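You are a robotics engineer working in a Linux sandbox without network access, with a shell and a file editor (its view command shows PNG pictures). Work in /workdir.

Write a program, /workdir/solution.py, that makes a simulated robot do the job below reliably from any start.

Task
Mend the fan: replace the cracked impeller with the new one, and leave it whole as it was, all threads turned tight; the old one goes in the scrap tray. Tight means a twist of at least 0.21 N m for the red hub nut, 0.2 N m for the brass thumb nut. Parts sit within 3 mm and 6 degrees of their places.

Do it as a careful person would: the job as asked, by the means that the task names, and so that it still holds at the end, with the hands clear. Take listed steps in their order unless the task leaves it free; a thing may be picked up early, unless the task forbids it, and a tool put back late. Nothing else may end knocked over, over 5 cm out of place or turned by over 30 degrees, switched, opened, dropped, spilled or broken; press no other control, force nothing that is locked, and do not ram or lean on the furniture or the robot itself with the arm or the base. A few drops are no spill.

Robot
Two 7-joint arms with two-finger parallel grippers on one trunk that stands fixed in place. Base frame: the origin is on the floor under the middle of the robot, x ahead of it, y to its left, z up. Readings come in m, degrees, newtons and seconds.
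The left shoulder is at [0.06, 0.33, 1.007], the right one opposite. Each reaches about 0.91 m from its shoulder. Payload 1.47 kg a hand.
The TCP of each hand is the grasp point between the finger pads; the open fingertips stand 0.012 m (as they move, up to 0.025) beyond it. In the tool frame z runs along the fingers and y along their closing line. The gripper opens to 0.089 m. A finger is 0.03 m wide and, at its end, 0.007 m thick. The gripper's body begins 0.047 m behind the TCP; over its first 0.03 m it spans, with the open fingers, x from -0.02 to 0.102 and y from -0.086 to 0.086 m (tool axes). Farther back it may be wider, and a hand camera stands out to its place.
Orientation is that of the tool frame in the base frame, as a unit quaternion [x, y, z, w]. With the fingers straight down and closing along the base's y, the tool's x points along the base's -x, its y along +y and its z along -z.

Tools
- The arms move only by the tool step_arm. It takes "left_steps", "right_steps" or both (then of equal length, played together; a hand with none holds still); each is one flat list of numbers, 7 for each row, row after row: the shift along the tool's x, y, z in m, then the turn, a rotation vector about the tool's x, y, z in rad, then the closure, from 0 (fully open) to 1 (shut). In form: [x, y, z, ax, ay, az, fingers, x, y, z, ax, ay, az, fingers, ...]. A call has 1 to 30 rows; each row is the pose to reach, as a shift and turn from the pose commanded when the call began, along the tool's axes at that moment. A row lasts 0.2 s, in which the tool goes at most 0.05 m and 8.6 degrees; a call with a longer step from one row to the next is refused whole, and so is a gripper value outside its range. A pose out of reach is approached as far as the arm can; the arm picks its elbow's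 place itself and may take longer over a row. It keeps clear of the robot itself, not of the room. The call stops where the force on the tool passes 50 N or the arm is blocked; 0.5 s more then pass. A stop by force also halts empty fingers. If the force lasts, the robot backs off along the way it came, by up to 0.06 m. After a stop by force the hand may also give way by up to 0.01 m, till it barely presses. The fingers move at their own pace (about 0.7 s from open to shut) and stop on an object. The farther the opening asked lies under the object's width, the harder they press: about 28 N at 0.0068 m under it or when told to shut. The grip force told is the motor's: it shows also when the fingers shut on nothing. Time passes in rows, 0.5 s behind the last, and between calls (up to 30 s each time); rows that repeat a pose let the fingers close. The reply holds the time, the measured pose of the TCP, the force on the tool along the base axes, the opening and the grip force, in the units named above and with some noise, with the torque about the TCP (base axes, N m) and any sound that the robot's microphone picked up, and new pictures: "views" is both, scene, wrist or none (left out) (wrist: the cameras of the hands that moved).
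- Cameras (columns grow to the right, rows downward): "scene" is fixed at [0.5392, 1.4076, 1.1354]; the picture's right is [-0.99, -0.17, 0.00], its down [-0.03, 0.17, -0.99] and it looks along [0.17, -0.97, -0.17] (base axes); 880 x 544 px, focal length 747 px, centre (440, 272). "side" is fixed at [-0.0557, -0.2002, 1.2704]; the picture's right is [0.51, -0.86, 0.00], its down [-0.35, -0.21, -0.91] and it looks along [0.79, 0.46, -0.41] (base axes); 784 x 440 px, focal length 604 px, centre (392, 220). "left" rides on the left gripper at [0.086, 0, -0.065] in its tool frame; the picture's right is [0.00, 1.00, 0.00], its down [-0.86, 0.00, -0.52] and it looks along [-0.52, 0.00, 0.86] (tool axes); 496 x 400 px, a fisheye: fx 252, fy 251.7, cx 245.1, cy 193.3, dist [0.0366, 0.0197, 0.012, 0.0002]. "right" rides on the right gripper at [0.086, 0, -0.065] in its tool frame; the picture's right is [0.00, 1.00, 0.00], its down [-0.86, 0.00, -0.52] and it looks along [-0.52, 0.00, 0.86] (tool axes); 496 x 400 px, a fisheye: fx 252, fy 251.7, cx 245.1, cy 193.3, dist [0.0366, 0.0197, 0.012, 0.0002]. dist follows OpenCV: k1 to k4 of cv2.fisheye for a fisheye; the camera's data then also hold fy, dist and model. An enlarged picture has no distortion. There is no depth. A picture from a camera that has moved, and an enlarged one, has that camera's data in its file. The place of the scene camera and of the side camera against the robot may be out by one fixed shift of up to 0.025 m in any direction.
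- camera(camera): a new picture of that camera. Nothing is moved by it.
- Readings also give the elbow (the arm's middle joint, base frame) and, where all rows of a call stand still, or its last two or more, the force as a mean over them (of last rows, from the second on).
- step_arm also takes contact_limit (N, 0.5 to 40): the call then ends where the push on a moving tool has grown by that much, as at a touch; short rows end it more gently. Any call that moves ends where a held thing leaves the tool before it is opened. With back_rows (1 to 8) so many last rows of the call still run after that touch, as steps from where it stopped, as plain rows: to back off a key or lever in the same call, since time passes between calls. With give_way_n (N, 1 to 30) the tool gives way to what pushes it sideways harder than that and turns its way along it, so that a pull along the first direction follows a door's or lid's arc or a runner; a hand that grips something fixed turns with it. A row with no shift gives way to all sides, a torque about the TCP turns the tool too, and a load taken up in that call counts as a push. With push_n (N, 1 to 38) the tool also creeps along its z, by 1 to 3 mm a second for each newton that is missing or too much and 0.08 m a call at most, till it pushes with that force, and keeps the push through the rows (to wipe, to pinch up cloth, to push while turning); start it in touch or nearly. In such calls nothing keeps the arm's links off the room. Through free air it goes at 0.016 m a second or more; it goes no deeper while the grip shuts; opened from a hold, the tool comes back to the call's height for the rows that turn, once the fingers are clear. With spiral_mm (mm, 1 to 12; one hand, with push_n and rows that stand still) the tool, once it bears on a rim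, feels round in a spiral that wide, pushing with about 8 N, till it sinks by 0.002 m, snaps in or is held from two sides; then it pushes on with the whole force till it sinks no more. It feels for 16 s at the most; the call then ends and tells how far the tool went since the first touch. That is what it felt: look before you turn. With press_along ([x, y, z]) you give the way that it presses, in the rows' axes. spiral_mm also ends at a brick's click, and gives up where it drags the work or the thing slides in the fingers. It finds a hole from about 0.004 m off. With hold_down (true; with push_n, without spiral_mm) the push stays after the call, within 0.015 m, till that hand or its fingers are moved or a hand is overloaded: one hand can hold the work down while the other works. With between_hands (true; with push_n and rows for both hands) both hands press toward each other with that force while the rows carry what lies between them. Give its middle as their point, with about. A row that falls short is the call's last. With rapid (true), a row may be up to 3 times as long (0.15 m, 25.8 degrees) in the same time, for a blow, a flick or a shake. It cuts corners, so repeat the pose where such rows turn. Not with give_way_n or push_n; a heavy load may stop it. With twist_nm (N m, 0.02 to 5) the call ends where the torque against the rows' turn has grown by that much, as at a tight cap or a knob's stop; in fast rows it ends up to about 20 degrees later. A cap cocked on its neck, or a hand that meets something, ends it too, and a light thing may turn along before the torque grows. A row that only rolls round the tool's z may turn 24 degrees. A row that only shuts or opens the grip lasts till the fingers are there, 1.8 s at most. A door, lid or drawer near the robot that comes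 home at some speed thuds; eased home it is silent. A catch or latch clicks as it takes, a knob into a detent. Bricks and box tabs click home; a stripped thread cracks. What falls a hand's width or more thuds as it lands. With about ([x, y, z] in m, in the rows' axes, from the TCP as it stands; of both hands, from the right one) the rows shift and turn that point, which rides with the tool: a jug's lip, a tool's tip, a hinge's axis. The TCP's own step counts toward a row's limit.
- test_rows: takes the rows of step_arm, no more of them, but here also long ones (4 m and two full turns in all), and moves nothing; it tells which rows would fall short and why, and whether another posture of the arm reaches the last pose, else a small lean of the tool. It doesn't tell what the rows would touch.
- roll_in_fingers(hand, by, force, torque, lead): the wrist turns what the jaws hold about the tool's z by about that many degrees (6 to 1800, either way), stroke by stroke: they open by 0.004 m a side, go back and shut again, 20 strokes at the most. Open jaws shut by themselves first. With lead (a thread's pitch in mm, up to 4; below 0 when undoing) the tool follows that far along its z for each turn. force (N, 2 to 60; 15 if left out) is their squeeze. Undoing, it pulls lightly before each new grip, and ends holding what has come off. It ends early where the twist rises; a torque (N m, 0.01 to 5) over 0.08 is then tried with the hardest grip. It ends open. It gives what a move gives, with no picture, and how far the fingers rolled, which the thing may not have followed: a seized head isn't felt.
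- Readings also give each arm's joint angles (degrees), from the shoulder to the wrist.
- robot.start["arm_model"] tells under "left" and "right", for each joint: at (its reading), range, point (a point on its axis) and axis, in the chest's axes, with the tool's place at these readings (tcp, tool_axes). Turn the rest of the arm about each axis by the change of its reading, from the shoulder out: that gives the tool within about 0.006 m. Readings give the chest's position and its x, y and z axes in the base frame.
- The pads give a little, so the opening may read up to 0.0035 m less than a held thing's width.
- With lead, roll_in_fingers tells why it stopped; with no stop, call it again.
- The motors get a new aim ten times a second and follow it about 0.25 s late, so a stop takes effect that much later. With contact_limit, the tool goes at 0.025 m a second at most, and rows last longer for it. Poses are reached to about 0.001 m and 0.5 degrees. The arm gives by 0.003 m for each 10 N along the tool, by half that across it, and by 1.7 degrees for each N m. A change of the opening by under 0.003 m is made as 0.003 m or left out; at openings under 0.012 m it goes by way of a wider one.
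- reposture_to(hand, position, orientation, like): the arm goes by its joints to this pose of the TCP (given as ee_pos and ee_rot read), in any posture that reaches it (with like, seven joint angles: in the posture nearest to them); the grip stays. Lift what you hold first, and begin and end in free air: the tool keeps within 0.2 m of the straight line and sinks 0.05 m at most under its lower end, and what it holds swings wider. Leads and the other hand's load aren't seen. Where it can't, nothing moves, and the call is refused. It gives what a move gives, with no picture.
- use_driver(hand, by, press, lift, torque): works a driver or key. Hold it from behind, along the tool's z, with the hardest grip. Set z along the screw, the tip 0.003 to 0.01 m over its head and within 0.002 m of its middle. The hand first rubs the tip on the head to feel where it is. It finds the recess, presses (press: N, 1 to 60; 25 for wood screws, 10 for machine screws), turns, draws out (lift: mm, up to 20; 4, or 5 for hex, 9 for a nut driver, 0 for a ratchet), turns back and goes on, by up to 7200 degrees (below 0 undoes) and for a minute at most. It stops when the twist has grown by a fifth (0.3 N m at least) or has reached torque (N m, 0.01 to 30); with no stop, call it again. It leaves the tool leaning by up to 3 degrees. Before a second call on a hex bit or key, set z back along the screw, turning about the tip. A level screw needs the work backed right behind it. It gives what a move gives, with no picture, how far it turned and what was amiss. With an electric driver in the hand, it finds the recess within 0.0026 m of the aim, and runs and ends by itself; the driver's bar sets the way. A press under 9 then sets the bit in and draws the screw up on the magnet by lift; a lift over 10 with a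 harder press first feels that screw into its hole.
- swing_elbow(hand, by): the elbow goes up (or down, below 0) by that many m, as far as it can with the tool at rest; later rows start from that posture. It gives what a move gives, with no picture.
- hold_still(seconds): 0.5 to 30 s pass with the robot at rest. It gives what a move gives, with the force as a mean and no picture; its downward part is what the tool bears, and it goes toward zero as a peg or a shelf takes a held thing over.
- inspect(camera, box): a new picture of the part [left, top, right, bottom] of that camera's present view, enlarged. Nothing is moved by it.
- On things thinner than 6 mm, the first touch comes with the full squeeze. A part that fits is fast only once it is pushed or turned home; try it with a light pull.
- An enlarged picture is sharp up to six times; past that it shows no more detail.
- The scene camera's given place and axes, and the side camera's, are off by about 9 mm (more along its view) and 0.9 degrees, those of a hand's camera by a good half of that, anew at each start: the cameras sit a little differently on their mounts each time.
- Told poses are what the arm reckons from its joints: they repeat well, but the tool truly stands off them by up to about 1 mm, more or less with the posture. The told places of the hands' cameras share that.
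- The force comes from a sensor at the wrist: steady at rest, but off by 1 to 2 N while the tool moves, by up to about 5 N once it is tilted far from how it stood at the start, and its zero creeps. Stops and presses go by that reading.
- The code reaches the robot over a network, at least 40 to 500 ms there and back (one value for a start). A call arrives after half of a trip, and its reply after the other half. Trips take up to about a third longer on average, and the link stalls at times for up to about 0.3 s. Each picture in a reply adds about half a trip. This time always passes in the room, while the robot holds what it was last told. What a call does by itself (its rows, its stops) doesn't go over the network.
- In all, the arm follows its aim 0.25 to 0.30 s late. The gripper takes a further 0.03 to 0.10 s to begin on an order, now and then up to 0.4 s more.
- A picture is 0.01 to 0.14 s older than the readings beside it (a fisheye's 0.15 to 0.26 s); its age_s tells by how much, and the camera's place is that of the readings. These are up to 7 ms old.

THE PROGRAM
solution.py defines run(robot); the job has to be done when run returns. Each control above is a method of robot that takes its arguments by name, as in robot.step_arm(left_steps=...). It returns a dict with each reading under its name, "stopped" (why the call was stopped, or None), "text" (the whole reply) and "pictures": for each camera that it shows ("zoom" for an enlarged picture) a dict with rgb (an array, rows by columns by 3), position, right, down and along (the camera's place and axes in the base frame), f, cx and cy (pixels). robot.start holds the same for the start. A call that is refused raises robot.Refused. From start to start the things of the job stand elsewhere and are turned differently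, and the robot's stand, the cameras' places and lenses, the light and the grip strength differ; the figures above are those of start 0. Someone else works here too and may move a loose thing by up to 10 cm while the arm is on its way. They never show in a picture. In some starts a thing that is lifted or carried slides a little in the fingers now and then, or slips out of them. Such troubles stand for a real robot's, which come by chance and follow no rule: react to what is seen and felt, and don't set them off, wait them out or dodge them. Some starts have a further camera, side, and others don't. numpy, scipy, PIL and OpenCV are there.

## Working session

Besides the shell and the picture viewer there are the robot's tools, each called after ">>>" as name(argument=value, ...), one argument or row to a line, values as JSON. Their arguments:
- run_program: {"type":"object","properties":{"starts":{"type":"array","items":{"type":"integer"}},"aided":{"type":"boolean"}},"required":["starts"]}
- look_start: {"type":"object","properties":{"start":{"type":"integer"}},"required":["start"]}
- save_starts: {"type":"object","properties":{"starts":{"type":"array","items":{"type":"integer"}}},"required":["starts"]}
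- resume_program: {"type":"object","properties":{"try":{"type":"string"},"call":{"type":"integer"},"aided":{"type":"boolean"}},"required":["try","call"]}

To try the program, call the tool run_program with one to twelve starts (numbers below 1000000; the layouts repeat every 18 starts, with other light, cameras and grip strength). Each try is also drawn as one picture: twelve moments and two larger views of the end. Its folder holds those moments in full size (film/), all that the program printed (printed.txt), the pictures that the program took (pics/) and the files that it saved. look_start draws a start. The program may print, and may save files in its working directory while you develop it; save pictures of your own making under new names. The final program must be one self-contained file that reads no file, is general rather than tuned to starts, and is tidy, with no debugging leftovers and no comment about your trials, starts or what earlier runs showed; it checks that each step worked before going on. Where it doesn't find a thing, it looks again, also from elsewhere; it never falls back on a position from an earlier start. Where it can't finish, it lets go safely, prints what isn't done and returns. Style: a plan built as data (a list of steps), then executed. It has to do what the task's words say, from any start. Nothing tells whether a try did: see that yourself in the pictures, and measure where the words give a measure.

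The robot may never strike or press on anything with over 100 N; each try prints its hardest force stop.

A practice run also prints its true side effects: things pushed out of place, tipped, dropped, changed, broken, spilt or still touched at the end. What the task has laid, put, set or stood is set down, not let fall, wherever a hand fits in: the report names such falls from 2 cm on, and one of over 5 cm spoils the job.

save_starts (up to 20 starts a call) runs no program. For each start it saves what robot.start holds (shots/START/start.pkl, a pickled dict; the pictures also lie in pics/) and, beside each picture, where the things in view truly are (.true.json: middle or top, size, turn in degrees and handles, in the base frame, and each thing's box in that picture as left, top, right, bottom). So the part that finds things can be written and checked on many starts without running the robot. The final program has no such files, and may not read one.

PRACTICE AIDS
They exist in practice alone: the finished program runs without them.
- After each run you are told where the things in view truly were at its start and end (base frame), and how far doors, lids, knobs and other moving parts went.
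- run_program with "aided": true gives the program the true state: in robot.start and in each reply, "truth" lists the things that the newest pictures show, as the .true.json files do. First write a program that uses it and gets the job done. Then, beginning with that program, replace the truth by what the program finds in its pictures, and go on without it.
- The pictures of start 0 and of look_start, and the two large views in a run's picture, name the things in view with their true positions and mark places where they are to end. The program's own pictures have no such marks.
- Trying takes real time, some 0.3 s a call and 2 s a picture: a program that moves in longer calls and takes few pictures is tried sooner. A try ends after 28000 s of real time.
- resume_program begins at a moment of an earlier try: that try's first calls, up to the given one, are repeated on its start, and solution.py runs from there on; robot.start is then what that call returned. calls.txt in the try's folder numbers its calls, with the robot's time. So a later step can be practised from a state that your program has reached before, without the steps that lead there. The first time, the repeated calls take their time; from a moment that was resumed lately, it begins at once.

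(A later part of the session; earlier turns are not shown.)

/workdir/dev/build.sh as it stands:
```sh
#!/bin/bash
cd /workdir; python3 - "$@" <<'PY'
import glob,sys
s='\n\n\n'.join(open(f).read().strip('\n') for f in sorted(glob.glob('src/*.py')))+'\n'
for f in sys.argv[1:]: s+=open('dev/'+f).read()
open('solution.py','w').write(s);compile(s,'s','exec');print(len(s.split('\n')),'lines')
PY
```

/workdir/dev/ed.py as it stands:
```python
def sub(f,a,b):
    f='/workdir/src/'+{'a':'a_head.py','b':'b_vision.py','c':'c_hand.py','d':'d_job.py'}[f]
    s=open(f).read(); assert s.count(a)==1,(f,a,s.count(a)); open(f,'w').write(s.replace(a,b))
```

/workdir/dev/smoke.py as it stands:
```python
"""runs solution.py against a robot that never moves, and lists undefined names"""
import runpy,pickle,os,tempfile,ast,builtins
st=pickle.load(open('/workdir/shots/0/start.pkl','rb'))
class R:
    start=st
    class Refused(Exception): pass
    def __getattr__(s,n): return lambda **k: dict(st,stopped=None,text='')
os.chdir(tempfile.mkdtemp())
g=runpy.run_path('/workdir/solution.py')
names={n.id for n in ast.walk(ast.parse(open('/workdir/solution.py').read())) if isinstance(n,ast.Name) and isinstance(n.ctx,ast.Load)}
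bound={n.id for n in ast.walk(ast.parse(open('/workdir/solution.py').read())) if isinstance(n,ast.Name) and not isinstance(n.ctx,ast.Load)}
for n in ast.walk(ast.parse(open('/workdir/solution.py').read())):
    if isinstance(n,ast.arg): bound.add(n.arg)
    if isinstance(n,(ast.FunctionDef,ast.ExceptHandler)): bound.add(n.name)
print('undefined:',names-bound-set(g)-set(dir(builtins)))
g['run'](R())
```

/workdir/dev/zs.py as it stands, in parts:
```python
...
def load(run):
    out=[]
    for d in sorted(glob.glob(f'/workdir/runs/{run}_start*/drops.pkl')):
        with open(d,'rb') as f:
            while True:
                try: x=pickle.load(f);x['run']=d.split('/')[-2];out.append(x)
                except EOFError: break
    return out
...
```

```bash
cd /workdir; cat runs/042_start1042/printed.txt; tail -150 runs/042_start1042/calls.txt | cut -c1-220 | head -120
```

```text
The hub nut bears 0.39 N m.
The first thumb nut bears 0.30 N m.
The second thumb nut bears 0.31 N m.
The third thumb nut bears 0.29 N m.
push fan back: the left arm does not reach [0.626 0.061 0.888]
push fan back: the left arm does not reach [0.626 0.062 0.889]
push fan back: the left arm does not reach [0.625 0.063 0.889]
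push fan back: the left arm does not reach [0.626 0.063 0.888]
The fan is mended.
468 1122.6 s step_arm
469 1125.6 s step_arm
470 1126.0 s inspect
471 1127.6 s step_arm
472 1128.1 s inspect
473 1129.8 s step_arm
474 1131.2 s step_arm
475 1132.6 s step_arm
476 1134.2 s step_arm
477 1136.0 s step_arm
478 1137.3 s step_arm
479 1137.7 s inspect
480 1139.4 s step_arm
481 1142.7 s step_arm
482 1146.0 s step_arm
483 1150.8 s step_arm
484 1154.1 s step_arm
485 1158.9 s step_arm
486 1162.4 s step_arm
487 1167.5 s step_arm
488 1170.9 s step_arm
489 1176.5 s step_arm
490 1179.8 s step_arm
491 1184.8 s step_arm
492 1188.2 s step_arm
493 1193.4 s step_arm
494 1196.7 s step_arm
495 1201.8 s step_arm
496 1204.7 s step_arm
497 1205.1 s inspect
498 1209.3 s step_arm
499 1210.5 s step_arm
500 1211.8 s step_arm
501 1213.4 s step_arm
502 1216.5 s step_arm
503 1216.9 s inspect
504 1219.4 s step_arm
505 1220.8 s step_arm
506 1221.2 s inspect
507 1224.8 s step_arm
508 1226.1 s step_arm
509 1228.3 s step_arm
510 1229.8 s step_arm
511 1231.2 s step_arm
512 1232.3 s step_arm
513 1234.1 s step_arm
514 1235.8 s step_arm
515 1237.2 s step_arm
516 1238.5 s step_arm
517 1240.5 s step_arm
518 1241.0 s inspect
519 1243.4 s step_arm
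520 1243.8 s camera
521 1246.8 s step_arm
522 1247.1 s inspect
523 1249.0 s step_arm
524 1249.4 s inspect
525 1251.8 s step_arm
526 1253.2 s step_arm
527 1253.7 s inspect
528 1257.3 s step_arm
529 1258.8 s step_arm
530 1260.2 s step_arm
531 1262.0 s step_arm
532 1263.5 s step_arm
533 1265.5 s step_arm
534 1265.9 s inspect
535 1267.8 s step_arm
536 1268.3 s inspect
537 1270.8 s step_arm
538 1272.1 s step_arm
539 1272.5 s inspect
540 1275.9 s step_arm
541 1277.7 s step_arm
542 1279.1 s step_arm
543 1280.2 s step_arm
544 1282.0 s step_arm
545 1283.5 s step_arm
546 1285.0 s step_arm
547 1287.0 s step_arm
548 1287.4 s inspect
549 1289.2 s step_arm
550 1289.7 s inspect
551 1292.1 s step_arm
552 1293.6 s step_arm
553 1294.0 s inspect
554 1297.6 s step_arm
555 1299.4 s step_arm
556 1300.8 s step_arm
557 1301.9 s step_arm
558 1303.6 s step_arm
559 1305.2 s step_arm
560 1306.6 s step_arm
561 1307.9 s step_arm
562 1310.0 s step_arm
563 1310.5 s inspect
564 1312.3 s step_arm
565 1312.8 s inspect
566 1315.2 s step_arm
567 1316.7 s step_arm
568 1317.1 s inspect
569 1320.6 s step_arm
570 1322.6 s step_arm
571 1323.9 s step_arm
572 1325.7 s step_arm
573 1327.2 s step_arm
574 1329.2 s step_arm
575 1329.6 s inspect
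576 1331.5 s step_arm
577 1331.8 s inspect
578 1334.3 s step_arm
579 1335.7 s step_arm
580 1336.1 s inspect
581 1339.5 s step_arm
582 1341.3 s step_arm
583 1342.7 s step_arm
584 1343.8 s step_arm
585 1345.6 s step_arm
586 1347.1 s step_arm
587 1348.5 s step_arm
```

View /workdir/runs/042_start1042/film.png

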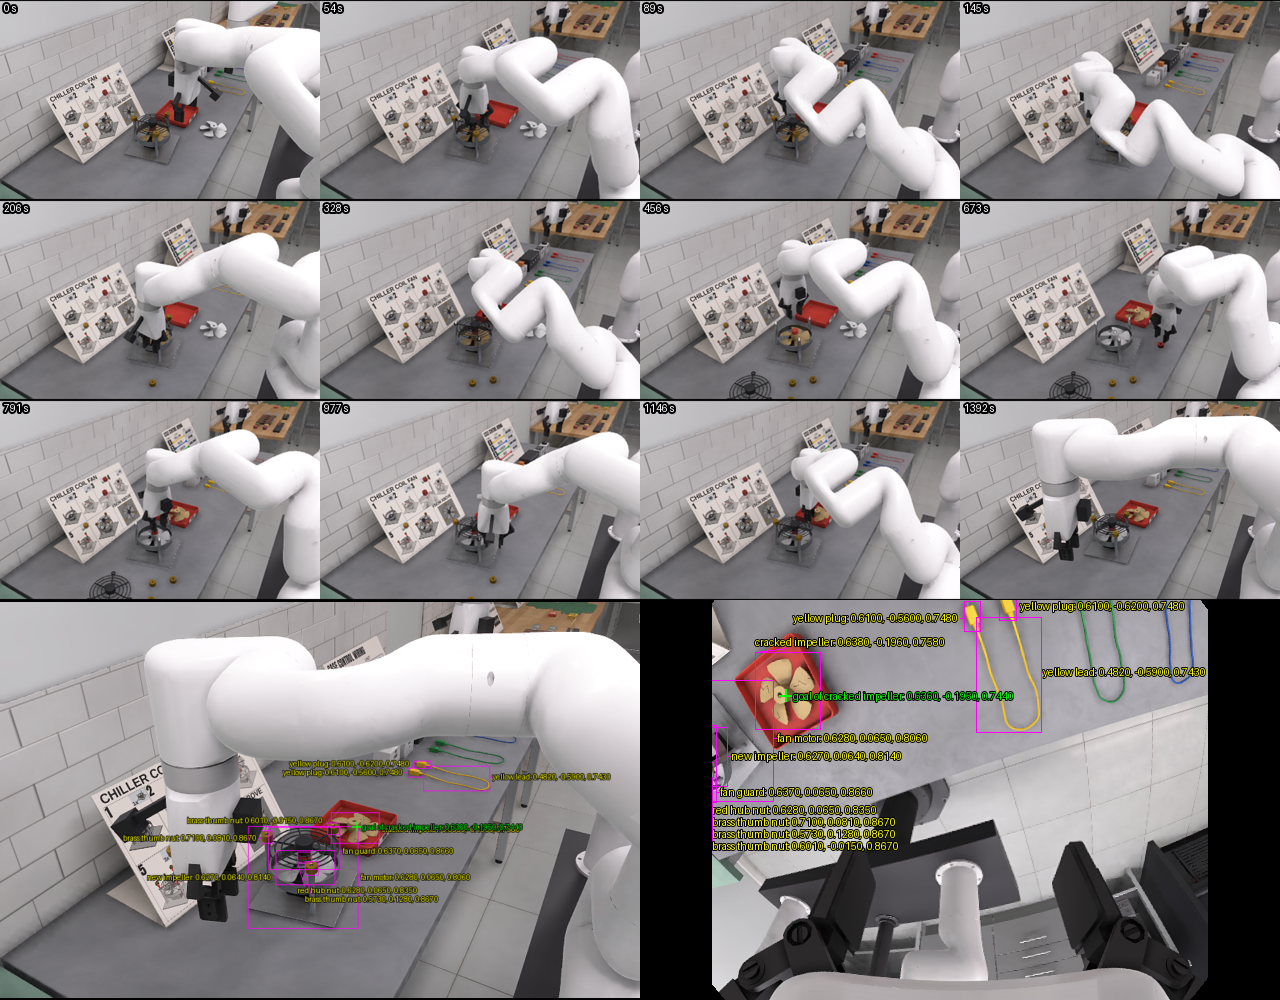

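```bash
cd /workdir; cat src/b_vision.py
```

```text
# ------------------------------------------------------------------------------------------------------ seeing

class View:
    """A picture together with the place and axes of the camera that took it."""

    def __init__(self, picture, origin, axes, gains):
        self.picture, self.origin, self.axes = picture, origin, axes
        self.rgb = (picture["rgb"] * gains).astype(np.float32)

    def pixels(self, points):
        return project(self.picture, (points - self.origin) @ self.axes)

    def colours(self, points):
        """The colours at a two-dimensional array of points, and which of them are in view."""
        uv = np.clip(self.pixels(points), -9, 9999).astype(np.float32)
        rows, columns = self.rgb.shape[:2]
        seen = (uv[..., 0] > 1) & (uv[..., 0] < columns - 2) & (uv[..., 1] > 1) & (uv[..., 1] < rows - 2)
        return cv2.remap(self.rgb, uv[..., 0], uv[..., 1], cv2.INTER_CUBIC, borderMode=cv2.BORDER_REPLICATE), seen

    def along(self, point, z):
        """Where the line of sight through a point meets a height."""
        return self.origin + (point - self.origin) * (z - self.origin[2]) / (point[2] - self.origin[2])


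def project(lens, local):
    """The pixels of points that are given in the camera's axes."""
    x, y, z = np.moveaxis(local, -1, 0)
    if lens.get("model") == "fisheye":
        off = np.hypot(x, y) + 1e-12
        angle = np.minimum(np.arctan2(off, z), 1.5)
        scale = angle * np.polyval([*lens["dist"][::-1], 1], angle ** 2) / off
    else:
        scale = 1 / np.maximum(z, 1e-6)
    return np.stack([lens["cx"] + lens["f"] * x * scale, lens["cy"] + lens.get("fy", lens["f"]) * y * scale], -1)


def plane_grid(centre, half, cell, frame=np.eye(3)):
    steps = np.arange(-round(half / cell), round(half / cell) + 1) * cell
    return centre + steps[:, None, None] * frame[:, 0] + steps[None, :, None] * frame[:, 1]


def polar_grid(radius, cell):
    steps = np.arange(-int(radius / cell) - 2, int(radius / cell) + 3) * cell
    field = steps[:, None] + 1j * steps[None, :]
    return np.abs(field), np.angle(field)


def correlate(image, kernel):
    if np.iscomplexobj(kernel):
        return correlate(image, kernel.real) + 1j * correlate(image, kernel.imag)
    return cv2.filter2D(image.astype(np.float32), -1, kernel.astype(np.float32), borderType=cv2.BORDER_CONSTANT)


def best_cell(scores):
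    return np.unravel_index(np.argmax(scores), scores.shape)


def rises(view, guess, spread):
    """Heights over and under a guess, so close together that a thing has the right size at one of them."""
    steps = int(np.ceil(spread / (0.025 * (view.origin[2] - guess[2]))))
    return np.linspace(-spread, spread, 2 * steps + 1)


def pattern_scores(colours, seen, part, cell):
    """For each cell, how well the paint round it follows a part's pattern; complex where the pattern has a phase."""
    window, pattern = part.kind.pattern(*polar_grid(part.kind.radius + 0.02, cell))
    weights = window / window.sum()
    pattern = pattern - np.sum(pattern * weights)
    paint = part.paint(colours)
    variance = np.maximum(correlate(paint ** 2, weights) - correlate(paint, weights) ** 2, 0) + 0.03 ** 2
    match = correlate(paint, pattern * weights) / np.sqrt(variance * np.sum(np.abs(pattern) ** 2 * weights))
    return match * (correlate(seen, weights) > 0.7)


def strength(match):
    return np.abs(match) if np.iscomplexobj(match) else match


def pattern_matches(view, part, guess, reach, spread=0.0, cell=0.002):
    """The places within reach of a guess that look most like the top of a part, each with a score and a phase."""
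    kind, found = part.kind, []
    for rise in rises(view, guess, spread):
        grid = plane_grid(guess + (rise - kind.depth) * UP, reach + kind.radius + 0.02, cell)
        match = pattern_scores(*view.colours(grid), part, cell)
        scores = strength(match) * (apart(grid, guess) <= reach)
        peaks = np.argwhere((scores == maximum_filter(scores, int(0.03 / cell))) & (scores > 0.2))
        found += [(scores[i, j], grid[i, j] + kind.depth * UP, np.angle(match[i, j], deg=True)) for i, j in peaks]
    return sorted(found, key=lambda entry: -entry[0])


def ring_scores(colours, seen, radii, cell):
    """For each cell, how well edges run along circles round it: 1 at best, 0 by chance."""
    smooth = cv2.GaussianBlur(np.sqrt(np.maximum(colours, 0)), (0, 0), 1.0)
    gx, gy = np.gradient(smooth, axis=(0, 1))
    xx, yy, xy = (gx * gx).sum(-1), (gy * gy).sum(-1), (gx * gy).sum(-1)
    energy = xx + yy
    weight = seen / (energy + 3 * np.median(energy[seen]) + 1e-4) if seen.any() else seen * 0.0
    r, angle = polar_grid(max(radii) + 2 * cell, cell)
    rings = [np.exp(-0.5 * ((r - radius) / (0.7 * cell)) ** 2) for radius in radii]
    kernel = sum(ring / ring.sum() for ring in rings) / len(rings)
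    return (correlate((xx - yy) * weight, kernel * np.cos(2 * angle))
            + correlate(2 * xy * weight, kernel * np.sin(2 * angle)))


def search_rings(view, guess, radii, reach, spread=0.0, frame=np.eye(3)):
    """The best score and middle for circles within reach of a guess, up to a spread higher or lower."""
    cell = max(min(max(radii) / 45, min(radii) / 12), 0.00015, reach / 150)
    found = []
    for rise in rises(view, guess, spread):
        centre = view.along(guess, guess[2] + rise)
        near = reach + np.linalg.norm(centre - guess - rise * UP)
        grid = plane_grid(centre, near + max(radii) + 4 * cell, cell, frame)
        scores = ring_scores(*view.colours(grid), radii, cell) * (np.linalg.norm(grid - centre, axis=-1) <= near)
        found.append((float(scores.max()), grid[best_cell(scores)]))
    return max(found, key=lambda entry: entry[0])


def search_aslant(views, rate, what, guess, reach, size, cell, taken):
    """The best score, place and frame for a flat thing at any slant near a guess, rated in several views at once."""
    found = []
    for tilt in range(0, 61, 15):
        for hinge in heading(np.linspace(0, 360, max(1, tilt // 3), endpoint=False)):
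            frame = turned(tilt, hinge)
            for rise in np.arange(-reach, reach, 3 * cell):
                grid = plane_grid(guess + rise * frame[:, 2], reach + size, cell, frame)
                scores = strength(np.mean([rate(*view.colours(grid), what, cell) for view in views], axis=0))
                scores *= (np.linalg.norm(grid - guess, axis=-1) < reach) & (grid[..., 2] > BENCH)
                for place in taken:
                    scores *= np.linalg.norm(grid - place, axis=-1) > 0.014
                found.append((float(scores.max()), grid[best_cell(scores)], frame))
    return max(found, key=lambda entry: entry[0])


def ring_edges(view, centre, radius, frame, window):
    """Points of the sharpest edge near a circle, one for each of many directions, and their weights."""
    outward = heading(np.arange(360)) @ frame.T
    step = 0.00004
    offsets = np.arange(-round(window / step) - 6, round(window / step) + 7) * step
    colours, seen = view.colours(centre + outward[:, None] * (radius + offsets)[None, :, None])
    colours = np.sqrt(np.maximum(colours, 0)).reshape(72, 5, -1, 3).mean(1)
    slope = np.linalg.norm(gaussian_filter1d(colours, 2.0, axis=1, order=1), axis=-1)[:, 5:-5]
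    offsets = offsets[5:-5]
    peaks = (slope[:, 1:-1] >= slope[:, :-2]) & (slope[:, 1:-1] > slope[:, 2:])
    rating = peaks * np.sqrt(slope[:, 1:-1]) * np.exp(-0.5 * (offsets[1:-1] / (0.6 * window)) ** 2)
    rows, best = np.arange(72), rating.argmax(1) + 1
    before, top, after = slope[rows, best - 1], slope[rows, best], slope[rows, best + 1]
    found = offsets[best] + step * 0.5 * (before - after) / np.minimum(before - 2 * top + after, -1e-9)
    good = (rating.max(1) > 0) & (top > 0.015) & seen.reshape(72, -1).all(1)
    return (centre + outward[2::5] * (radius + found)[:, None])[good], np.minimum(top[good] / 0.1, 1)


def fit_rings(view, centre, radii, frame=np.eye(3), hinge=None):
    """Fit circles of known size to their edges: the share of edge found, their middle and their frame.

    With a hinge (a unit vector) their plane may also turn about that direction. A chamfer shows two edges, so the
    fit begins at several distances.
    """
    return max((refine_rings(view, centre + (centre - view.origin) * farther, radii, frame, hinge)
                for farther in (0.0, 0.03, -0.03)), key=lambda entry: entry[0])


def refine_rings(view, centre, radii, frame, hinge):
    share = 0.0
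    for window in (0.0006, 0.0004, 0.00025):
        edges = [ring_edges(view, centre, radius, frame, window) for radius in radii]
        sights = np.vstack([points for points, _ in edges]) - view.origin
        weights = np.concatenate([weight for _, weight in edges])
        wanted = np.concatenate([np.full(len(points), radius) for (points, _), radius in zip(edges, radii)])
        if len(sights) < 20:
            return 0.0, centre, frame

        def pose(x):
            return centre + x[:3] / 1000, frame if hinge is None else turned(5 * x[3], hinge) @ frame

        def misses(x):
            middle, axes = pose(x)
            hits = view.origin + sights * ((middle - view.origin) @ axes[:, 2] / (sights @ axes[:, 2]))[:, None]
            return (np.linalg.norm(hits - middle, axis=1) - wanted) * 1000

        best = least_squares(lambda x: np.r_[misses(x) * weights, 0.01 * x], np.zeros(4), loss="cauchy",
                             f_scale=window * 250).x
        share = np.sum(np.abs(misses(best)) < 0.09) / (72 * len(radii))
        centre, frame = pose(best)
    return share, centre, frame


def fit_guard(view, top, frame):
    """Fit the guard to its dark wires: the share of wire found, its top and its frame (x toward an eyelet)."""
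    round_about, spokes = np.arange(5.0, 360, 10), np.arange(0.0, 360, 60)
    stations = (0.038, 0.042, 0.052, 0.056, 0.065, 0.069)
    points = np.vstack([r * heading(round_about) for r in WIRE_RINGS] + [r * heading(spokes) for r in stations])
    runs = np.vstack([heading(round_about + 90)] * len(WIRE_RINGS) + [heading(spokes)] * len(stations))
    points = points - GUARD.depth * UP
    offsets = np.arange(-45, 46) * 0.0002
    share = 0.0
    for window in (0.005, 0.003, 0.002, 0.001):
        places = top + points @ frame.T
        across = np.cross(runs @ frame.T, places - view.origin)
        across /= np.linalg.norm(across, axis=1)[:, None]
        colours, seen = view.colours(places[:, None] + across[:, None] * offsets[None, :, None])
        light = np.log(np.maximum(colours.max(-1), 10))
        beside = np.minimum(np.roll(light, 14, 1), np.roll(light, -14, 1))
        within = np.maximum(np.roll(light, 5, 1), np.roll(light, -5, 1))
        contrast = gaussian_filter1d(np.clip(beside - within, 0, 0.6), 3, axis=1) * (np.abs(offsets) <= window)
        good = (contrast.max(1) > 0.12) & seen.all(1)
        found = places + across * offsets[contrast.argmax(1)][:, None]

        def pose(x):
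            return top + x[:3] / 1000, Rotation.from_rotvec(x[3:] / 60).as_matrix() @ frame

        def misses(x):
            middle, axes = pose(x)
            return np.sum((middle + points @ axes.T - found) * across, axis=1)[good] * 1000

        best = least_squares(lambda x: np.r_[misses(x), 0.03 * x], np.zeros(6), loss="cauchy", f_scale=window * 250).x
        share = np.sum(np.abs(misses(best)) < 0.5) / len(points)
        top, frame = pose(best)
    return share, top, frame


def triangle_spin(view, centre, marks):
    """The turn, from 0 to 120 degrees, at which three marks lie evenly on the posts' circle."""
    cell, scores = 0.0005, np.zeros(360)
    for radii, z in marks:
        grid = plane_grid(at_height(centre, z), 0.102, cell)
        near = maximum_filter(ring_scores(*view.colours(grid), radii, cell), 7)
        cells = np.round(len(grid) // 2 + heading(np.arange(360)) * POST_CIRCLE / cell).astype(int)
        scores = np.maximum(scores, near[cells[:, 0], cells[:, 1]])
    return float(np.argmax(gaussian_filter1d(scores.reshape(3, 120).sum(0), 1.5, mode="wrap")))


def outline(view, part, guess, reach):
    """The box round a part's paint near a guess: its middle, its sides and the bearing of the short one; or None."""
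    grid = plane_grid(guess, reach + part.kind.radius, 0.0005)
    colours, seen = view.colours(grid)
    patches, count = label(cv2.morphologyEx(np.uint8(seen & (part.paint(colours) > 0.3)), cv2.MORPH_CLOSE,
                                            np.ones((7, 7))))
    points = [grid[patches == number] for number in range(1, count + 1) if np.sum(patches == number) > 600]
    if not points:
        return None
    nearest = min(points, key=lambda patch: apart(patch.mean(0), guess))
    middle, sides, angle = cv2.minAreaRect(np.float32(nearest[:, :2]))
    return at_height(middle, guess[2]), np.sort(sides), angle + 90 * (sides[0] > sides[1])


def match_tray(view, guess, reach):
    """The share of the tray that is seen and its middle, from the square that holds most red and least bench."""
    cell = 0.002
    grid = plane_grid(at_height(guess, TRAY_RIM), reach + TRAY_SIDE, cell)
    colours, seen = view.colours(grid)
    red = RED(colours)
    hidden = np.maximum(TAN(colours), colours.max(-1) < 45)
    evidence = (red - (1 - red) * (1 - hidden)) * seen
    r, angle = polar_grid(TRAY_SIDE * 0.75, cell)
    found = []
    for turn in np.radians(np.arange(0, 90, 3)):
        square = r * np.maximum(np.abs(np.cos(angle - turn)), np.abs(np.sin(angle - turn))) < TRAY_SIDE / 2
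        scores = correlate(evidence, square / square.sum()) * (apart(grid, guess) <= reach)
        found.append((float(scores.max()), grid[best_cell(scores)]))
    return max(found, key=lambda entry: entry[0])


def bare_bench(views, fan, foremost):
    """A grid of places on the bench, and which of them some view shows bare. Its front edge lies before an x."""
    cell = 0.0025
    grid = plane_grid(np.array([0.55, 0.15, BENCH]), 0.55, cell)
    samples = [view.colours(grid) for view in views]
    shades = np.array([cv2.GaussianBlur(np.log(np.maximum(colours, 5)), (0, 0), 1.3) for colours, _ in samples])
    near = np.array([seen & (apart(grid, view.origin) < 0.4) for view, (_, seen) in zip(views, samples)])
    round_fan = (np.abs(apart(grid, fan) - 0.19) < 0.04) & (grid[..., 0] > foremost)
    unusual = shades - np.median(shades[near & round_fan], axis=0)
    brightness = unusual.mean(-1)
    forward, sideways = (np.linalg.norm(slope, axis=-1) for slope in np.gradient(shades, axis=(1, 2)))
    bare = (near & (np.abs(brightness) < 0.45) & (np.ptp(unusual, axis=-1) < 0.13)
            & (np.hypot(forward, sideways) < 0.04)).any(0)

    ahead = near & np.array([np.abs(grid[..., 1] - view.origin[1]) < 0.11 for view in views])
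    edge = np.sum(np.minimum(forward, 0.03) * ahead, axis=(0, 2)) / np.maximum(ahead.sum((0, 2)), 1)
    lines = grid[(edge > 0.016) & (grid[:, 0, 0] < foremost), 0, 0]
    patches, _ = label(bare & (grid[..., 0] > (lines.max() if len(lines) else foremost)))
    beside_fan = np.bincount(patches[round_fan], minlength=patches.max() + 1) > 0.05 * round_fan.sum()
    return grid[::2, ::2], (beside_fan[patches] & (patches > 0))[::2, ::2]
```

```bash
cd /workdir/dev && python3 - <<'E'
from ed import sub
sub('c', """            if np.linalg.norm(self.tcp - start) < 0.001 and np.allclose(self.axes, before, atol=0.02):
                break
""", """            stalled = np.linalg.norm(self.tcp - start) < 0.001 and np.allclose(self.axes, before, atol=0.02)
            if stalled and not (self.load and self.load.part.mounted):      # the arm gives before the fan slides
                break
""")
E
cd /workdir && dev/build.sh && python3 dev/smoke.py | tail -1; awk 'length>120' solution.py | wc -l; diff dev/solution_v3.py solution.py; cp solution.py dev/solution_v4.py; md5sum solution.py
```

```text
1385 lines
Not done: survey; tune camera; look closer; draw fan near; make room; unscrew first thumb nut; set aside first thumb nut; unscrew second thumb nut; set aside second thumb nut; unscrew third thumb nut; set aside third thumb nut; set aside guard; unscrew hub nut; set aside hub nut; scrap cracked impeller; put on new impeller; put on hub nut; tighten hub nut; put on guard; put on first thumb nut; tighten first thumb nut; put on second thumb nut; tighten second thumb nut; put on third thumb nut; tighten third thumb nut; push fan back; look over; withdraw
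0
554c554,555
<             if np.linalg.norm(self.tcp - start) < 0.001 and np.allclose(self.axes, before, atol=0.02):
---
>             stalled = np.linalg.norm(self.tcp - start) < 0.001 and np.allclose(self.axes, before, atol=0.02)
>             if stalled and not (self.load and self.load.part.mounted):      # the arm gives before the fan slides
8509a860ab8eeb529bf6a6beb3c9cde0  solution.py
```

>>> run_program(
  starts=[1043,1044,1045,1046,1047,1049,1050,1051,1053,1056,1057,1060],
  aided=false,
)

```text
start 1043: the program ran to its end; ended at 1210 s after 594 calls; force stops 0; side effects: none; picture: runs/043_start1043/film.png
truly, at the start (base frame, m): fan motor middle [0.62, 0.321, 0.806], turned -86.0 degrees; new impeller middle [0.449, 0.058, 0.754], turned -158.0 degrees; fan guard middle [0.629, 0.322, 0.866], turned -86.0 degrees; red hub nut middle [0.62, 0.321, 0.835], turned -86.0 degrees; brass thumb nut middle [0.704, 0.327, 0.867], turned -86.0 degrees; brass thumb nut middle [0.573, 0.391, 0.867], turned -86.0 degrees; brass thumb nut middle [0.583, 0.246, 0.867], turned -86.0 degrees; cracked impeller middle [0.62, 0.321, 0.814], turned -86.0 degrees; scrap top [0.636, -0.045, 0.744], turned -90.0 degrees; scrap tray middle [0.636, -0.045, 0.755], turned -90.0 degrees
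truly, at the end (base frame, m): fan motor middle [0.62, 0.321, 0.806], turned -86.0 degrees; new impeller middle [0.62, 0.322, 0.814], turned -155.0 degrees; fan guard middle [0.629, 0.322, 0.866], turned -86.0 degrees; red hub nut middle [0.62, 0.321, 0.835], turned -144.0 degrees; brass thumb nut middle [0.704, 0.327, 0.867], turned 58.0 degrees; brass thumb nut middle [0.573, 0.391, 0.867], turned -142.0 degrees; brass thumb nut middle [0.583, 0.246, 0.867], turned -154.0 degrees; cracked impeller middle [0.638, -0.045, 0.758], turned -112.0 degrees; scrap top [0.636, -0.045, 0.744], turned -90.0 degrees; yellow lead middle [0.482, -0.44, 0.743]; yellow plug middle [0.61, -0.47, 0.748], turned -90.0 degrees; yellow plug middle [0.61, -0.41, 0.748], turned -90.0 degrees
unscrew first thumb nut: the first thumb nut slipped out of the fingers
set aside first thumb nut: the first thumb nut slipped out of the fingers
scrap cracked impeller: the cracked impeller slipped out of the fingers
The hub nut bears 0.30 N m.
put on first thumb nut: the first thumb nut slipped out of the fingers
The first thumb nut bears 0.30 N m.
The second thumb nut bears 0.29 N m.
The third thumb nut bears 0.31 N m.
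The fan is mended.

start 1044: the program ran to its end; ended at 1149 s after 512 calls; force stops 0; side effects: none; picture: runs/043_start1044/film.png
truly, at the start (base frame, m): fan motor middle [0.667, 0.301, 0.806], turned -47.0 degrees; new impeller middle [0.599, 0.026, 0.754], turned -100.0 degrees; fan guard middle [0.673, 0.307, 0.866], turned -47.0 degrees; red hub nut middle [0.667, 0.301, 0.835], turned -47.0 degrees; brass thumb nut middle [0.729, 0.358, 0.867], turned -47.0 degrees; brass thumb nut middle [0.587, 0.326, 0.867], turned -47.0 degrees; brass thumb nut middle [0.685, 0.219, 0.867], turned -47.0 degrees; cracked impeller middle [0.667, 0.301, 0.814], turned -47.0 degrees; scrap top [0.786, -0.045, 0.744], turned -90.0 degrees
truly, at the end (base frame, m): fan motor middle [0.667, 0.301, 0.806], turned -47.0 degrees; new impeller middle [0.667, 0.301, 0.814], turned -49.0 degrees; fan guard middle [0.673, 0.307, 0.866], turned -47.0 degrees; red hub nut middle [0.667, 0.301, 0.835], turned -130.0 degrees; brass thumb nut middle [0.728, 0.358, 0.867], turned -115.0 degrees; brass thumb nut middle [0.586, 0.326, 0.867], turned -117.0 degrees; brass thumb nut middle [0.685, 0.219, 0.867], turned -117.0 degrees; cracked impeller middle [0.788, -0.044, 0.758], turned -76.0 degrees; scrap top [0.786, -0.045, 0.744], turned -90.0 degrees; yellow lead middle [0.632, -0.439, 0.743]
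The hub nut bears 0.31 N m.
The first thumb nut bears 0.34 N m.
The second thumb nut bears 0.30 N m.
The third thumb nut bears 0.33 N m.
The fan is mended.

start 1045: the program ran to its end; ended at 1134 s after 551 calls; force stops 0; side effects: none; picture: runs/043_start1045/film.png
truly, at the start (base frame, m): fan motor middle [0.689, 0.177, 0.806], turned -103.0 degrees; new impeller middle [0.546, -0.194, 0.754], turned -110.0 degrees; fan guard middle [0.697, 0.175, 0.866], turned -103.0 degrees; red hub nut middle [0.689, 0.177, 0.835], turned -103.0 degrees; brass thumb nut middle [0.771, 0.158, 0.867], turned -103.0 degrees; brass thumb nut middle [0.664, 0.257, 0.867], turned -103.0 degrees; brass thumb nut middle [0.632, 0.115, 0.867], turned -103.0 degrees; cracked impeller middle [0.689, 0.177, 0.814], turned -103.0 degrees; scrap top [0.736, -0.145, 0.744], turned -90.0 degrees; scrap tray middle [0.736, -0.145, 0.755], turned -90.0 degrees
truly, at the end (base frame, m): fan motor middle [0.687, 0.178, 0.806], turned -100.0 degrees; new impeller middle [0.687, 0.178, 0.814], turned -101.0 degrees; fan guard middle [0.696, 0.177, 0.866], turned -100.0 degrees; red hub nut middle [0.687, 0.178, 0.835], turned -168.0 degrees; brass thumb nut middle [0.77, 0.163, 0.867], turned -177.0 degrees; brass thumb nut middle [0.659, 0.257, 0.867], turned -162.0 degrees; brass thumb nut middle [0.633, 0.114, 0.867], turned -158.0 degrees; cracked impeller middle [0.739, -0.144, 0.758], turned -121.0 degrees; scrap top [0.736, -0.145, 0.744], turned -90.0 degrees; yellow lead middle [0.582, -0.54, 0.743]; yellow plug middle [0.71, -0.51, 0.748], turned -90.0 degrees; yellow plug middle [0.71, -0.57, 0.748], turned -90.0 degrees
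put on new impeller: the new impeller is no longer where it was
The hub nut bears 0.31 N m.
The first thumb nut bears 0.34 N m.
The second thumb nut bears 0.32 N m.
The third thumb nut bears 0.29 N m.
The fan is mended.

start 1046: the program ran to its end; ended at 1298 s after 581 calls; force stops 0; side effects: none; picture: runs/043_start1046/film.png
truly, at the start (base frame, m): fan motor middle [0.63, 0.061, 0.806], turned -137.0 degrees; new impeller middle [0.492, -0.209, 0.754], turned -5.0 degrees; fan guard middle [0.636, 0.054, 0.866], turned -137.0 degrees; red hub nut middle [0.63, 0.061, 0.835], turned -137.0 degrees; brass thumb nut middle [0.688, -0.001, 0.867], turned -137.0 degrees; brass thumb nut middle [0.655, 0.141, 0.867], turned -137.0 degrees; brass thumb nut middle [0.548, 0.042, 0.867], turned -137.0 degrees; cracked impeller middle [0.63, 0.061, 0.814], turned -137.0 degrees; scrap top [0.686, -0.245, 0.744], turned -90.0 degrees; scrap tray middle [0.686, -0.245, 0.755], turned -90.0 degrees
truly, at the end (base frame, m): fan motor middle [0.629, 0.062, 0.806], turned -140.0 degrees; new impeller middle [0.629, 0.062, 0.814], turned 3.0 degrees; fan guard middle [0.635, 0.055, 0.866], turned -140.0 degrees; red hub nut middle [0.629, 0.062, 0.835], turned 146.0 degrees; brass thumb nut middle [0.683, -0.002, 0.867], turned 167.0 degrees; brass thumb nut middle [0.658, 0.141, 0.867], turned 156.0 degrees; brass thumb nut middle [0.546, 0.048, 0.867], turned 159.0 degrees; cracked impeller middle [0.687, -0.244, 0.758], turned -99.0 degrees; scrap top [0.686, -0.245, 0.744], turned -90.0 degrees; yellow lead middle [0.532, -0.64, 0.743]; yellow plug middle [0.66, -0.61, 0.748], turned -90.0 degrees
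The hub nut bears 0.40 N m.
The first thumb nut bears 0.29 N m.
The second thumb nut bears 0.30 N m.
The third thumb nut bears 0.33 N m.
The fan is mended.

start 1047: the program ran to its end; ended at 1042 s after 496 calls; force stops 0; side effects: none; picture: runs/043_start1047/film.png
truly, at the start (base frame, m): fan motor middle [0.593, 0.296, 0.806], turned -31.0 degrees; new impeller middle [0.49, 0.002, 0.754], turned 26.0 degrees; fan guard middle [0.597, 0.303, 0.866], turned -31.0 degrees; red hub nut middle [0.593, 0.296, 0.835], turned -31.0 degrees; brass thumb nut middle [0.636, 0.368, 0.867], turned -31.0 degrees; brass thumb nut middle [0.509, 0.298, 0.867], turned -31.0 degrees; brass thumb nut middle [0.633, 0.222, 0.867], turned -31.0 degrees; cracked impeller middle [0.592, 0.296, 0.814], turned -31.0 degrees; scrap top [0.716, -0.043, 0.744], turned 131.0 degrees
truly, at the end (base frame, m): fan motor middle [0.592, 0.296, 0.806], turned -32.0 degrees; new impeller middle [0.592, 0.296, 0.814], turned 40.0 degrees; fan guard middle [0.597, 0.303, 0.866], turned -32.0 degrees; red hub nut middle [0.592, 0.296, 0.835], turned -91.0 degrees; brass thumb nut middle [0.636, 0.367, 0.867], turned -98.0 degrees; brass thumb nut middle [0.508, 0.298, 0.867], turned -94.0 degrees; brass thumb nut middle [0.632, 0.222, 0.867], turned -92.0 degrees; cracked impeller middle [0.718, -0.042, 0.758], turned -62.0 degrees; scrap top [0.716, -0.043, 0.744], turned 131.0 degrees; yellow lead middle [0.532, -0.54, 0.743]; yellow plug middle [0.66, -0.51, 0.748], turned -90.0 degrees; yellow plug middle [0.66, -0.57, 0.748], turned -90.0 degrees
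The hub nut bears 0.33 N m.
The first thumb nut bears 0.38 N m.
The second thumb nut bears 0.38 N m.
The third thumb nut bears 0.37 N m.
The fan is mended.

start 1049: the program ran to its end; ended at 1116 s after 531 calls; force stops 0; side effects: none; picture: runs/043_start1049/film.png
truly, at the start (base frame, m): fan motor middle [0.515, 0.201, 0.806], turned -67.0 degrees; new impeller middle [0.369, -0.061, 0.754], turned 108.0 degrees; fan guard middle [0.524, 0.204, 0.866], turned -67.0 degrees; red hub nut middle [0.515, 0.201, 0.835], turned -67.0 degrees; brass thumb nut middle [0.593, 0.233, 0.867], turned -67.0 degrees; brass thumb nut middle [0.449, 0.252, 0.867], turned -67.0 degrees; brass thumb nut middle [0.505, 0.117, 0.867], turned -67.0 degrees; cracked impeller middle [0.515, 0.201, 0.814], turned -67.0 degrees; scrap top [0.586, -0.145, 0.744], turned -90.0 degrees; scrap tray middle [0.586, -0.145, 0.755], turned -90.0 degrees; leaflet middle [0.838, 0.055, 0.873], turned -100.0 degrees
truly, at the end (base frame, m): fan motor middle [0.516, 0.201, 0.806], turned -67.0 degrees; new impeller middle [0.516, 0.2, 0.814], turned 149.0 degrees; fan guard middle [0.524, 0.204, 0.866], turned -67.0 degrees; red hub nut middle [0.516, 0.201, 0.835], turned -131.0 degrees; brass thumb nut middle [0.593, 0.233, 0.867], turned -142.0 degrees; brass thumb nut middle [0.449, 0.252, 0.867], turned -82.0 degrees; brass thumb nut middle [0.505, 0.117, 0.867], turned -121.0 degrees; cracked impeller middle [0.589, -0.146, 0.758], turned -87.0 degrees; scrap top [0.586, -0.145, 0.744], turned -90.0 degrees; yellow plug middle [0.56, -0.51, 0.748], turned -90.0 degrees; yellow lead middle [0.432, -0.54, 0.743]; yellow plug middle [0.56, -0.57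, 0.748], turned -90.0 degrees
The hub nut bears 0.37 N m.
The first thumb nut bears 0.30 N m.
put on second thumb nut: the second thumb nut is no longer where it was
The second thumb nut bears 0.32 N m.
The third thumb nut bears 0.30 N m.
The fan is mended.

start 1050: the program ran to its end; ended at 100 s after 65 calls; force stops 0; side effects: none; picture: runs/043_start1050/film.png
truly, at the start (base frame, m): fan motor middle [0.59, 0.348, 0.806], turned -107.0 degrees; new impeller middle [0.452, 0.12, 0.754], turned 164.0 degrees; fan guard middle [0.599, 0.345, 0.866], turned -107.0 degrees; red hub nut middle [0.59, 0.348, 0.835], turned -107.0 degrees; brass thumb nut middle [0.67, 0.323, 0.867], turned -107.0 degrees; brass thumb nut middle [0.572, 0.43, 0.867], turned -107.0 degrees; brass thumb nut middle [0.528, 0.291, 0.867], turned -107.0 degrees; cracked impeller middle [0.59, 0.348, 0.814], turned -107.0 degrees; scrap top [0.636, -0.095, 0.744], turned -90.0 degrees; scrap tray middle [0.636, -0.095, 0.755], turned -90.0 degrees
truly, at the end (base frame, m): fan motor middle [0.59, 0.348, 0.806], turned -107.0 degrees; new impeller middle [0.452, 0.12, 0.754], turned 164.0 degrees; fan guard middle [0.599, 0.345, 0.866], turned -107.0 degrees; red hub nut middle [0.59, 0.348, 0.835], turned -107.0 degrees; brass thumb nut middle [0.67, 0.323, 0.867], turned -107.0 degrees; brass thumb nut middle [0.572, 0.43, 0.867], turned -107.0 degrees; brass thumb nut middle [0.528, 0.291, 0.867], turned -107.0 degrees; cracked impeller middle [0.59, 0.348, 0.814], turned -107.0 degrees; scrap top [0.636, -0.095, 0.744], turned -90.0 degrees; yellow lead middle [0.482, -0.49, 0.743]; yellow plug middle [0.61, -0.46, 0.748], turned -90.0 degrees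; yellow plug middle [0.61, -0.52, 0.748], turned -90.0 degrees
make room: there is no room for the guard
make room: there is no room for the guard
make room: there is no room for the guard
make room: there is no room for the guard
make room: there is no room for the guard
make room: there is no room for the guard
Not done: make room; unscrew first thumb nut; set aside first thumb nut; unscrew second thumb nut; set aside second thumb nut; unscrew third thumb nut; set aside third thumb nut; set aside guard; unscrew hub nut; set aside hub nut; scrap cracked impeller; put on new impeller; put on hub nut; tighten hub nut; put on guard; put on first thumb nut; tighten first thumb nut; put on second thumb nut; tighten second thumb nut; put on third thumb nut; tighten third thumb nut; push fan back; look over; withdraw

start 1051: the program ran to its end; ended at 1210 s after 608 calls; force stops 0; side effects: none; picture: runs/043_start1051/film.png
truly, at the start (base frame, m): fan motor middle [0.654, 0.142, 0.806], turned -98.0 degrees; new impeller middle [0.541, -0.157, 0.754], turned 30.0 degrees; fan guard middle [0.663, 0.141, 0.866], turned -98.0 degrees; red hub nut middle [0.654, 0.142, 0.835], turned -98.0 degrees; brass thumb nut middle [0.737, 0.13, 0.867], turned -98.0 degrees; brass thumb nut middle [0.623, 0.22, 0.867], turned -98.0 degrees; brass thumb nut middle [0.602, 0.076, 0.867], turned -98.0 degrees; cracked impeller middle [0.654, 0.143, 0.814], turned -98.0 degrees; scrap top [0.736, -0.095, 0.744], turned -90.0 degrees
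truly, at the end (base frame, m): fan motor middle [0.656, 0.141, 0.806], turned -96.0 degrees; new impeller middle [0.655, 0.141, 0.814], turned 46.0 degrees; fan guard middle [0.664, 0.14, 0.866], turned -96.0 degrees; red hub nut middle [0.656, 0.141, 0.835], turned -166.0 degrees; brass thumb nut middle [0.739, 0.133, 0.867], turned -176.0 degrees; brass thumb nut middle [0.621, 0.217, 0.867], turned -166.0 degrees; brass thumb nut middle [0.607, 0.072, 0.867], turned 64.0 degrees; cracked impeller middle [0.739, -0.094, 0.758], turned -107.0 degrees; scrap top [0.736, -0.095, 0.744], turned -90.0 degrees; yellow lead middle [0.582, -0.49, 0.743]; yellow plug middle [0.71, -0.46, 0.748], turned -90.0 degrees; yellow plug middle [0.71, -0.52, 0.748], turned -90.0 degrees
put on new impeller: the new impeller is no longer where it was
The hub nut bears 0.34 N m.
The first thumb nut bears 0.31 N m.
The second thumb nut bears 0.31 N m.
put on third thumb nut: the third thumb nut slipped out of the fingers
put on third thumb nut: the third thumb nut slipped out of the fingers
The third thumb nut bears 0.32 N m.
The fan is mended.

start 1053: the program ran to its end; ended at 1196 s after 547 calls; force stops 0; side effects: none; picture: runs/043_start1053/film.png
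truly, at the start (base frame, m): fan motor middle [0.559, 0.204, 0.806], turned -41.0 degrees; new impeller middle [0.484, -0.096, 0.754], turned -25.0 degrees; fan guard middle [0.565, 0.211, 0.866], turned -41.0 degrees; red hub nut middle [0.559, 0.204, 0.835], turned -41.0 degrees; brass thumb nut middle [0.615, 0.267, 0.867], turned -41.0 degrees; brass thumb nut middle [0.477, 0.22, 0.867], turned -41.0 degrees; brass thumb nut middle [0.587, 0.125, 0.867], turned -41.0 degrees; cracked impeller middle [0.559, 0.204, 0.814], turned -41.0 degrees; scrap top [0.686, -0.145, 0.744], turned -90.0 degrees; scrap tray middle [0.686, -0.145, 0.755], turned -90.0 degrees
truly, at the end (base frame, m): fan motor middle [0.559, 0.205, 0.806], turned -41.0 degrees; new impeller middle [0.559, 0.204, 0.814], turned 31.0 degrees; fan guard middle [0.565, 0.211, 0.866], turned -40.0 degrees; red hub nut middle [0.559, 0.205, 0.835], turned -109.0 degrees; brass thumb nut middle [0.614, 0.268, 0.867], turned -102.0 degrees; brass thumb nut middle [0.477, 0.22, 0.867], turned 102.0 degrees; brass thumb nut middle [0.587, 0.125, 0.867], turned -104.0 degrees; cracked impeller middle [0.688, -0.144, 0.758], turned -71.0 degrees; scrap top [0.686, -0.145, 0.744], turned -90.0 degrees; yellow lead middle [0.532, -0.54, 0.743]; yellow plug middle [0.66, -0.51, 0.748], turned -90.0 degrees; yellow plug middle [0.66, -0.57, 0.748], turned -90.0 degrees
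unscrew second thumb nut: the second thumb nut slipped out of the fingers
The hub nut bears 0.31 N m.
The first thumb nut bears 0.34 N m.
The second thumb nut bears 0.29 N m.
The third thumb nut bears 0.30 N m.
The fan is mended.

start 1056: the program ran to its end; ended at 1275 s after 593 calls; force stops 0; side effects: none; picture: runs/043_start1056/film.png
truly, at the start (base frame, m): fan motor middle [0.69, 0.063, 0.806], turned -97.0 degrees; new impeller middle [0.537, -0.244, 0.754], turned -43.0 degrees; fan guard middle [0.699, 0.062, 0.866], turned -97.0 degrees; red hub nut middle [0.69, 0.063, 0.835], turned -97.0 degrees; brass thumb nut middle [0.773, 0.053, 0.867], turned -97.0 degrees; brass thumb nut middle [0.657, 0.14, 0.867], turned -97.0 degrees; brass thumb nut middle [0.64, -0.004, 0.867], turned -97.0 degrees; cracked impeller middle [0.69, 0.064, 0.814], turned -97.0 degrees; scrap top [0.736, -0.245, 0.744], turned -90.0 degrees; scrap tray middle [0.736, -0.245, 0.755], turned -90.0 degrees
truly, at the end (base frame, m): fan motor middle [0.69, 0.068, 0.806], turned -89.0 degrees; new impeller middle [0.69, 0.067, 0.814], turned -11.0 degrees; fan guard middle [0.699, 0.067, 0.866], turned -89.0 degrees; red hub nut middle [0.69, 0.068, 0.835], turned -147.0 degrees; brass thumb nut middle [0.774, 0.068, 0.867], turned -148.0 degrees; brass thumb nut middle [0.647, 0.14, 0.867], turned -130.0 degrees; brass thumb nut middle [0.649, -0.006, 0.867], turned -169.0 degrees; cracked impeller middle [0.738, -0.243, 0.758], turned -72.0 degrees; scrap top [0.736, -0.245, 0.744], turned -90.0 degrees; yellow lead middle [0.582, -0.64, 0.743]
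The hub nut bears 0.40 N m.
The first thumb nut bears 0.31 N m.
The second thumb nut bears 0.33 N m.
The third thumb nut bears 0.33 N m.
The fan is mended.

start 1057: the program ran to its end; ended at 1139 s after 585 calls; force stops 0; side effects: none; picture: runs/043_start1057/film.png
truly, at the start (base frame, m): fan motor middle [0.656, 0.119, 0.806], turned -65.0 degrees; new impeller middle [0.462, -0.16, 0.754], turned 65.0 degrees; fan guard middle [0.664, 0.123, 0.866], turned -65.0 degrees; red hub nut middle [0.656, 0.119, 0.835], turned -65.0 degrees; brass thumb nut middle [0.732, 0.155, 0.867], turned -65.0 degrees; brass thumb nut middle [0.587, 0.167, 0.867], turned -65.0 degrees; brass thumb nut middle [0.649, 0.035, 0.867], turned -65.0 degrees; cracked impeller middle [0.656, 0.119, 0.814], turned -65.0 degrees; scrap top [0.686, -0.245, 0.744], turned -90.0 degrees; scrap tray middle [0.686, -0.245, 0.755], turned -90.0 degrees
truly, at the end (base frame, m): fan motor middle [0.656, 0.118, 0.806], turned -62.0 degrees; new impeller middle [0.655, 0.117, 0.814], turned 81.0 degrees; fan guard middle [0.663, 0.122, 0.866], turned -62.0 degrees; red hub nut middle [0.656, 0.118, 0.835], turned -118.0 degrees; brass thumb nut middle [0.73, 0.157, 0.867], turned -109.0 degrees; brass thumb nut middle [0.584, 0.162, 0.867], turned -115.0 degrees; brass thumb nut middle [0.653, 0.034, 0.867], turned -131.0 degrees; cracked impeller middle [0.686, -0.244, 0.758], turned -43.0 degrees; scrap top [0.686, -0.245, 0.744], turned -90.0 degrees; yellow lead middle [0.532, -0.64, 0.743]; yellow plug middle [0.66, -0.61, 0.748], turned -90.0 degrees
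The hub nut bears 0.30 N m.
The first thumb nut bears 0.30 N m.
The second thumb nut bears 0.30 N m.
The third thumb nut bears 0.30 N m.
The fan is mended.

start 1060: the program ran to its end; ended at 1063 s after 531 calls; force stops 0; side effects: none; picture: runs/043_start1060/film.png
truly, at the start (base frame, m): fan motor middle [0.626, 0.063, 0.806], turned -80.0 degrees; new impeller middle [0.43, -0.166, 0.754], turned 2.0 degrees; fan guard middle [0.634, 0.065, 0.866], turned -80.0 degrees; red hub nut middle [0.626, 0.063, 0.835], turned -80.0 degrees; brass thumb nut middle [0.708, 0.078, 0.867], turned -80.0 degrees; brass thumb nut middle [0.571, 0.127, 0.867], turned -80.0 degrees; brass thumb nut middle [0.597, -0.016, 0.867], turned -80.0 degrees; cracked impeller middle [0.626, 0.063, 0.814], turned -80.0 degrees; scrap top [0.636, -0.195, 0.744], turned -90.0 degrees; scrap tray middle [0.636, -0.195, 0.755], turned -90.0 degrees
truly, at the end (base frame, m): fan motor middle [0.624, 0.067, 0.806], turned -78.0 degrees; new impeller middle [0.624, 0.067, 0.814], turned -13.0 degrees; fan guard middle [0.633, 0.069, 0.866], turned -78.0 degrees; red hub nut middle [0.624, 0.067, 0.835], turned -158.0 degrees; brass thumb nut middle [0.707, 0.084, 0.867], turned -153.0 degrees; brass thumb nut middle [0.568, 0.13, 0.867], turned -144.0 degrees; brass thumb nut middle [0.598, -0.013, 0.867], turned -148.0 degrees; cracked impeller middle [0.639, -0.195, 0.758], turned -99.0 degrees; scrap top [0.636, -0.195, 0.744], turned -90.0 degrees; yellow lead middle [0.482, -0.59, 0.743]; yellow plug middle [0.61, -0.56, 0.748], turned -90.0 degrees; yellow plug middle [0.61, -0.62, 0.748], turned -90.0 degrees
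The hub nut bears 0.38 N m.
The first thumb nut bears 0.31 N m.
The second thumb nut bears 0.32 N m.
The third thumb nut bears 0.29 N m.
The fan is mended.
```

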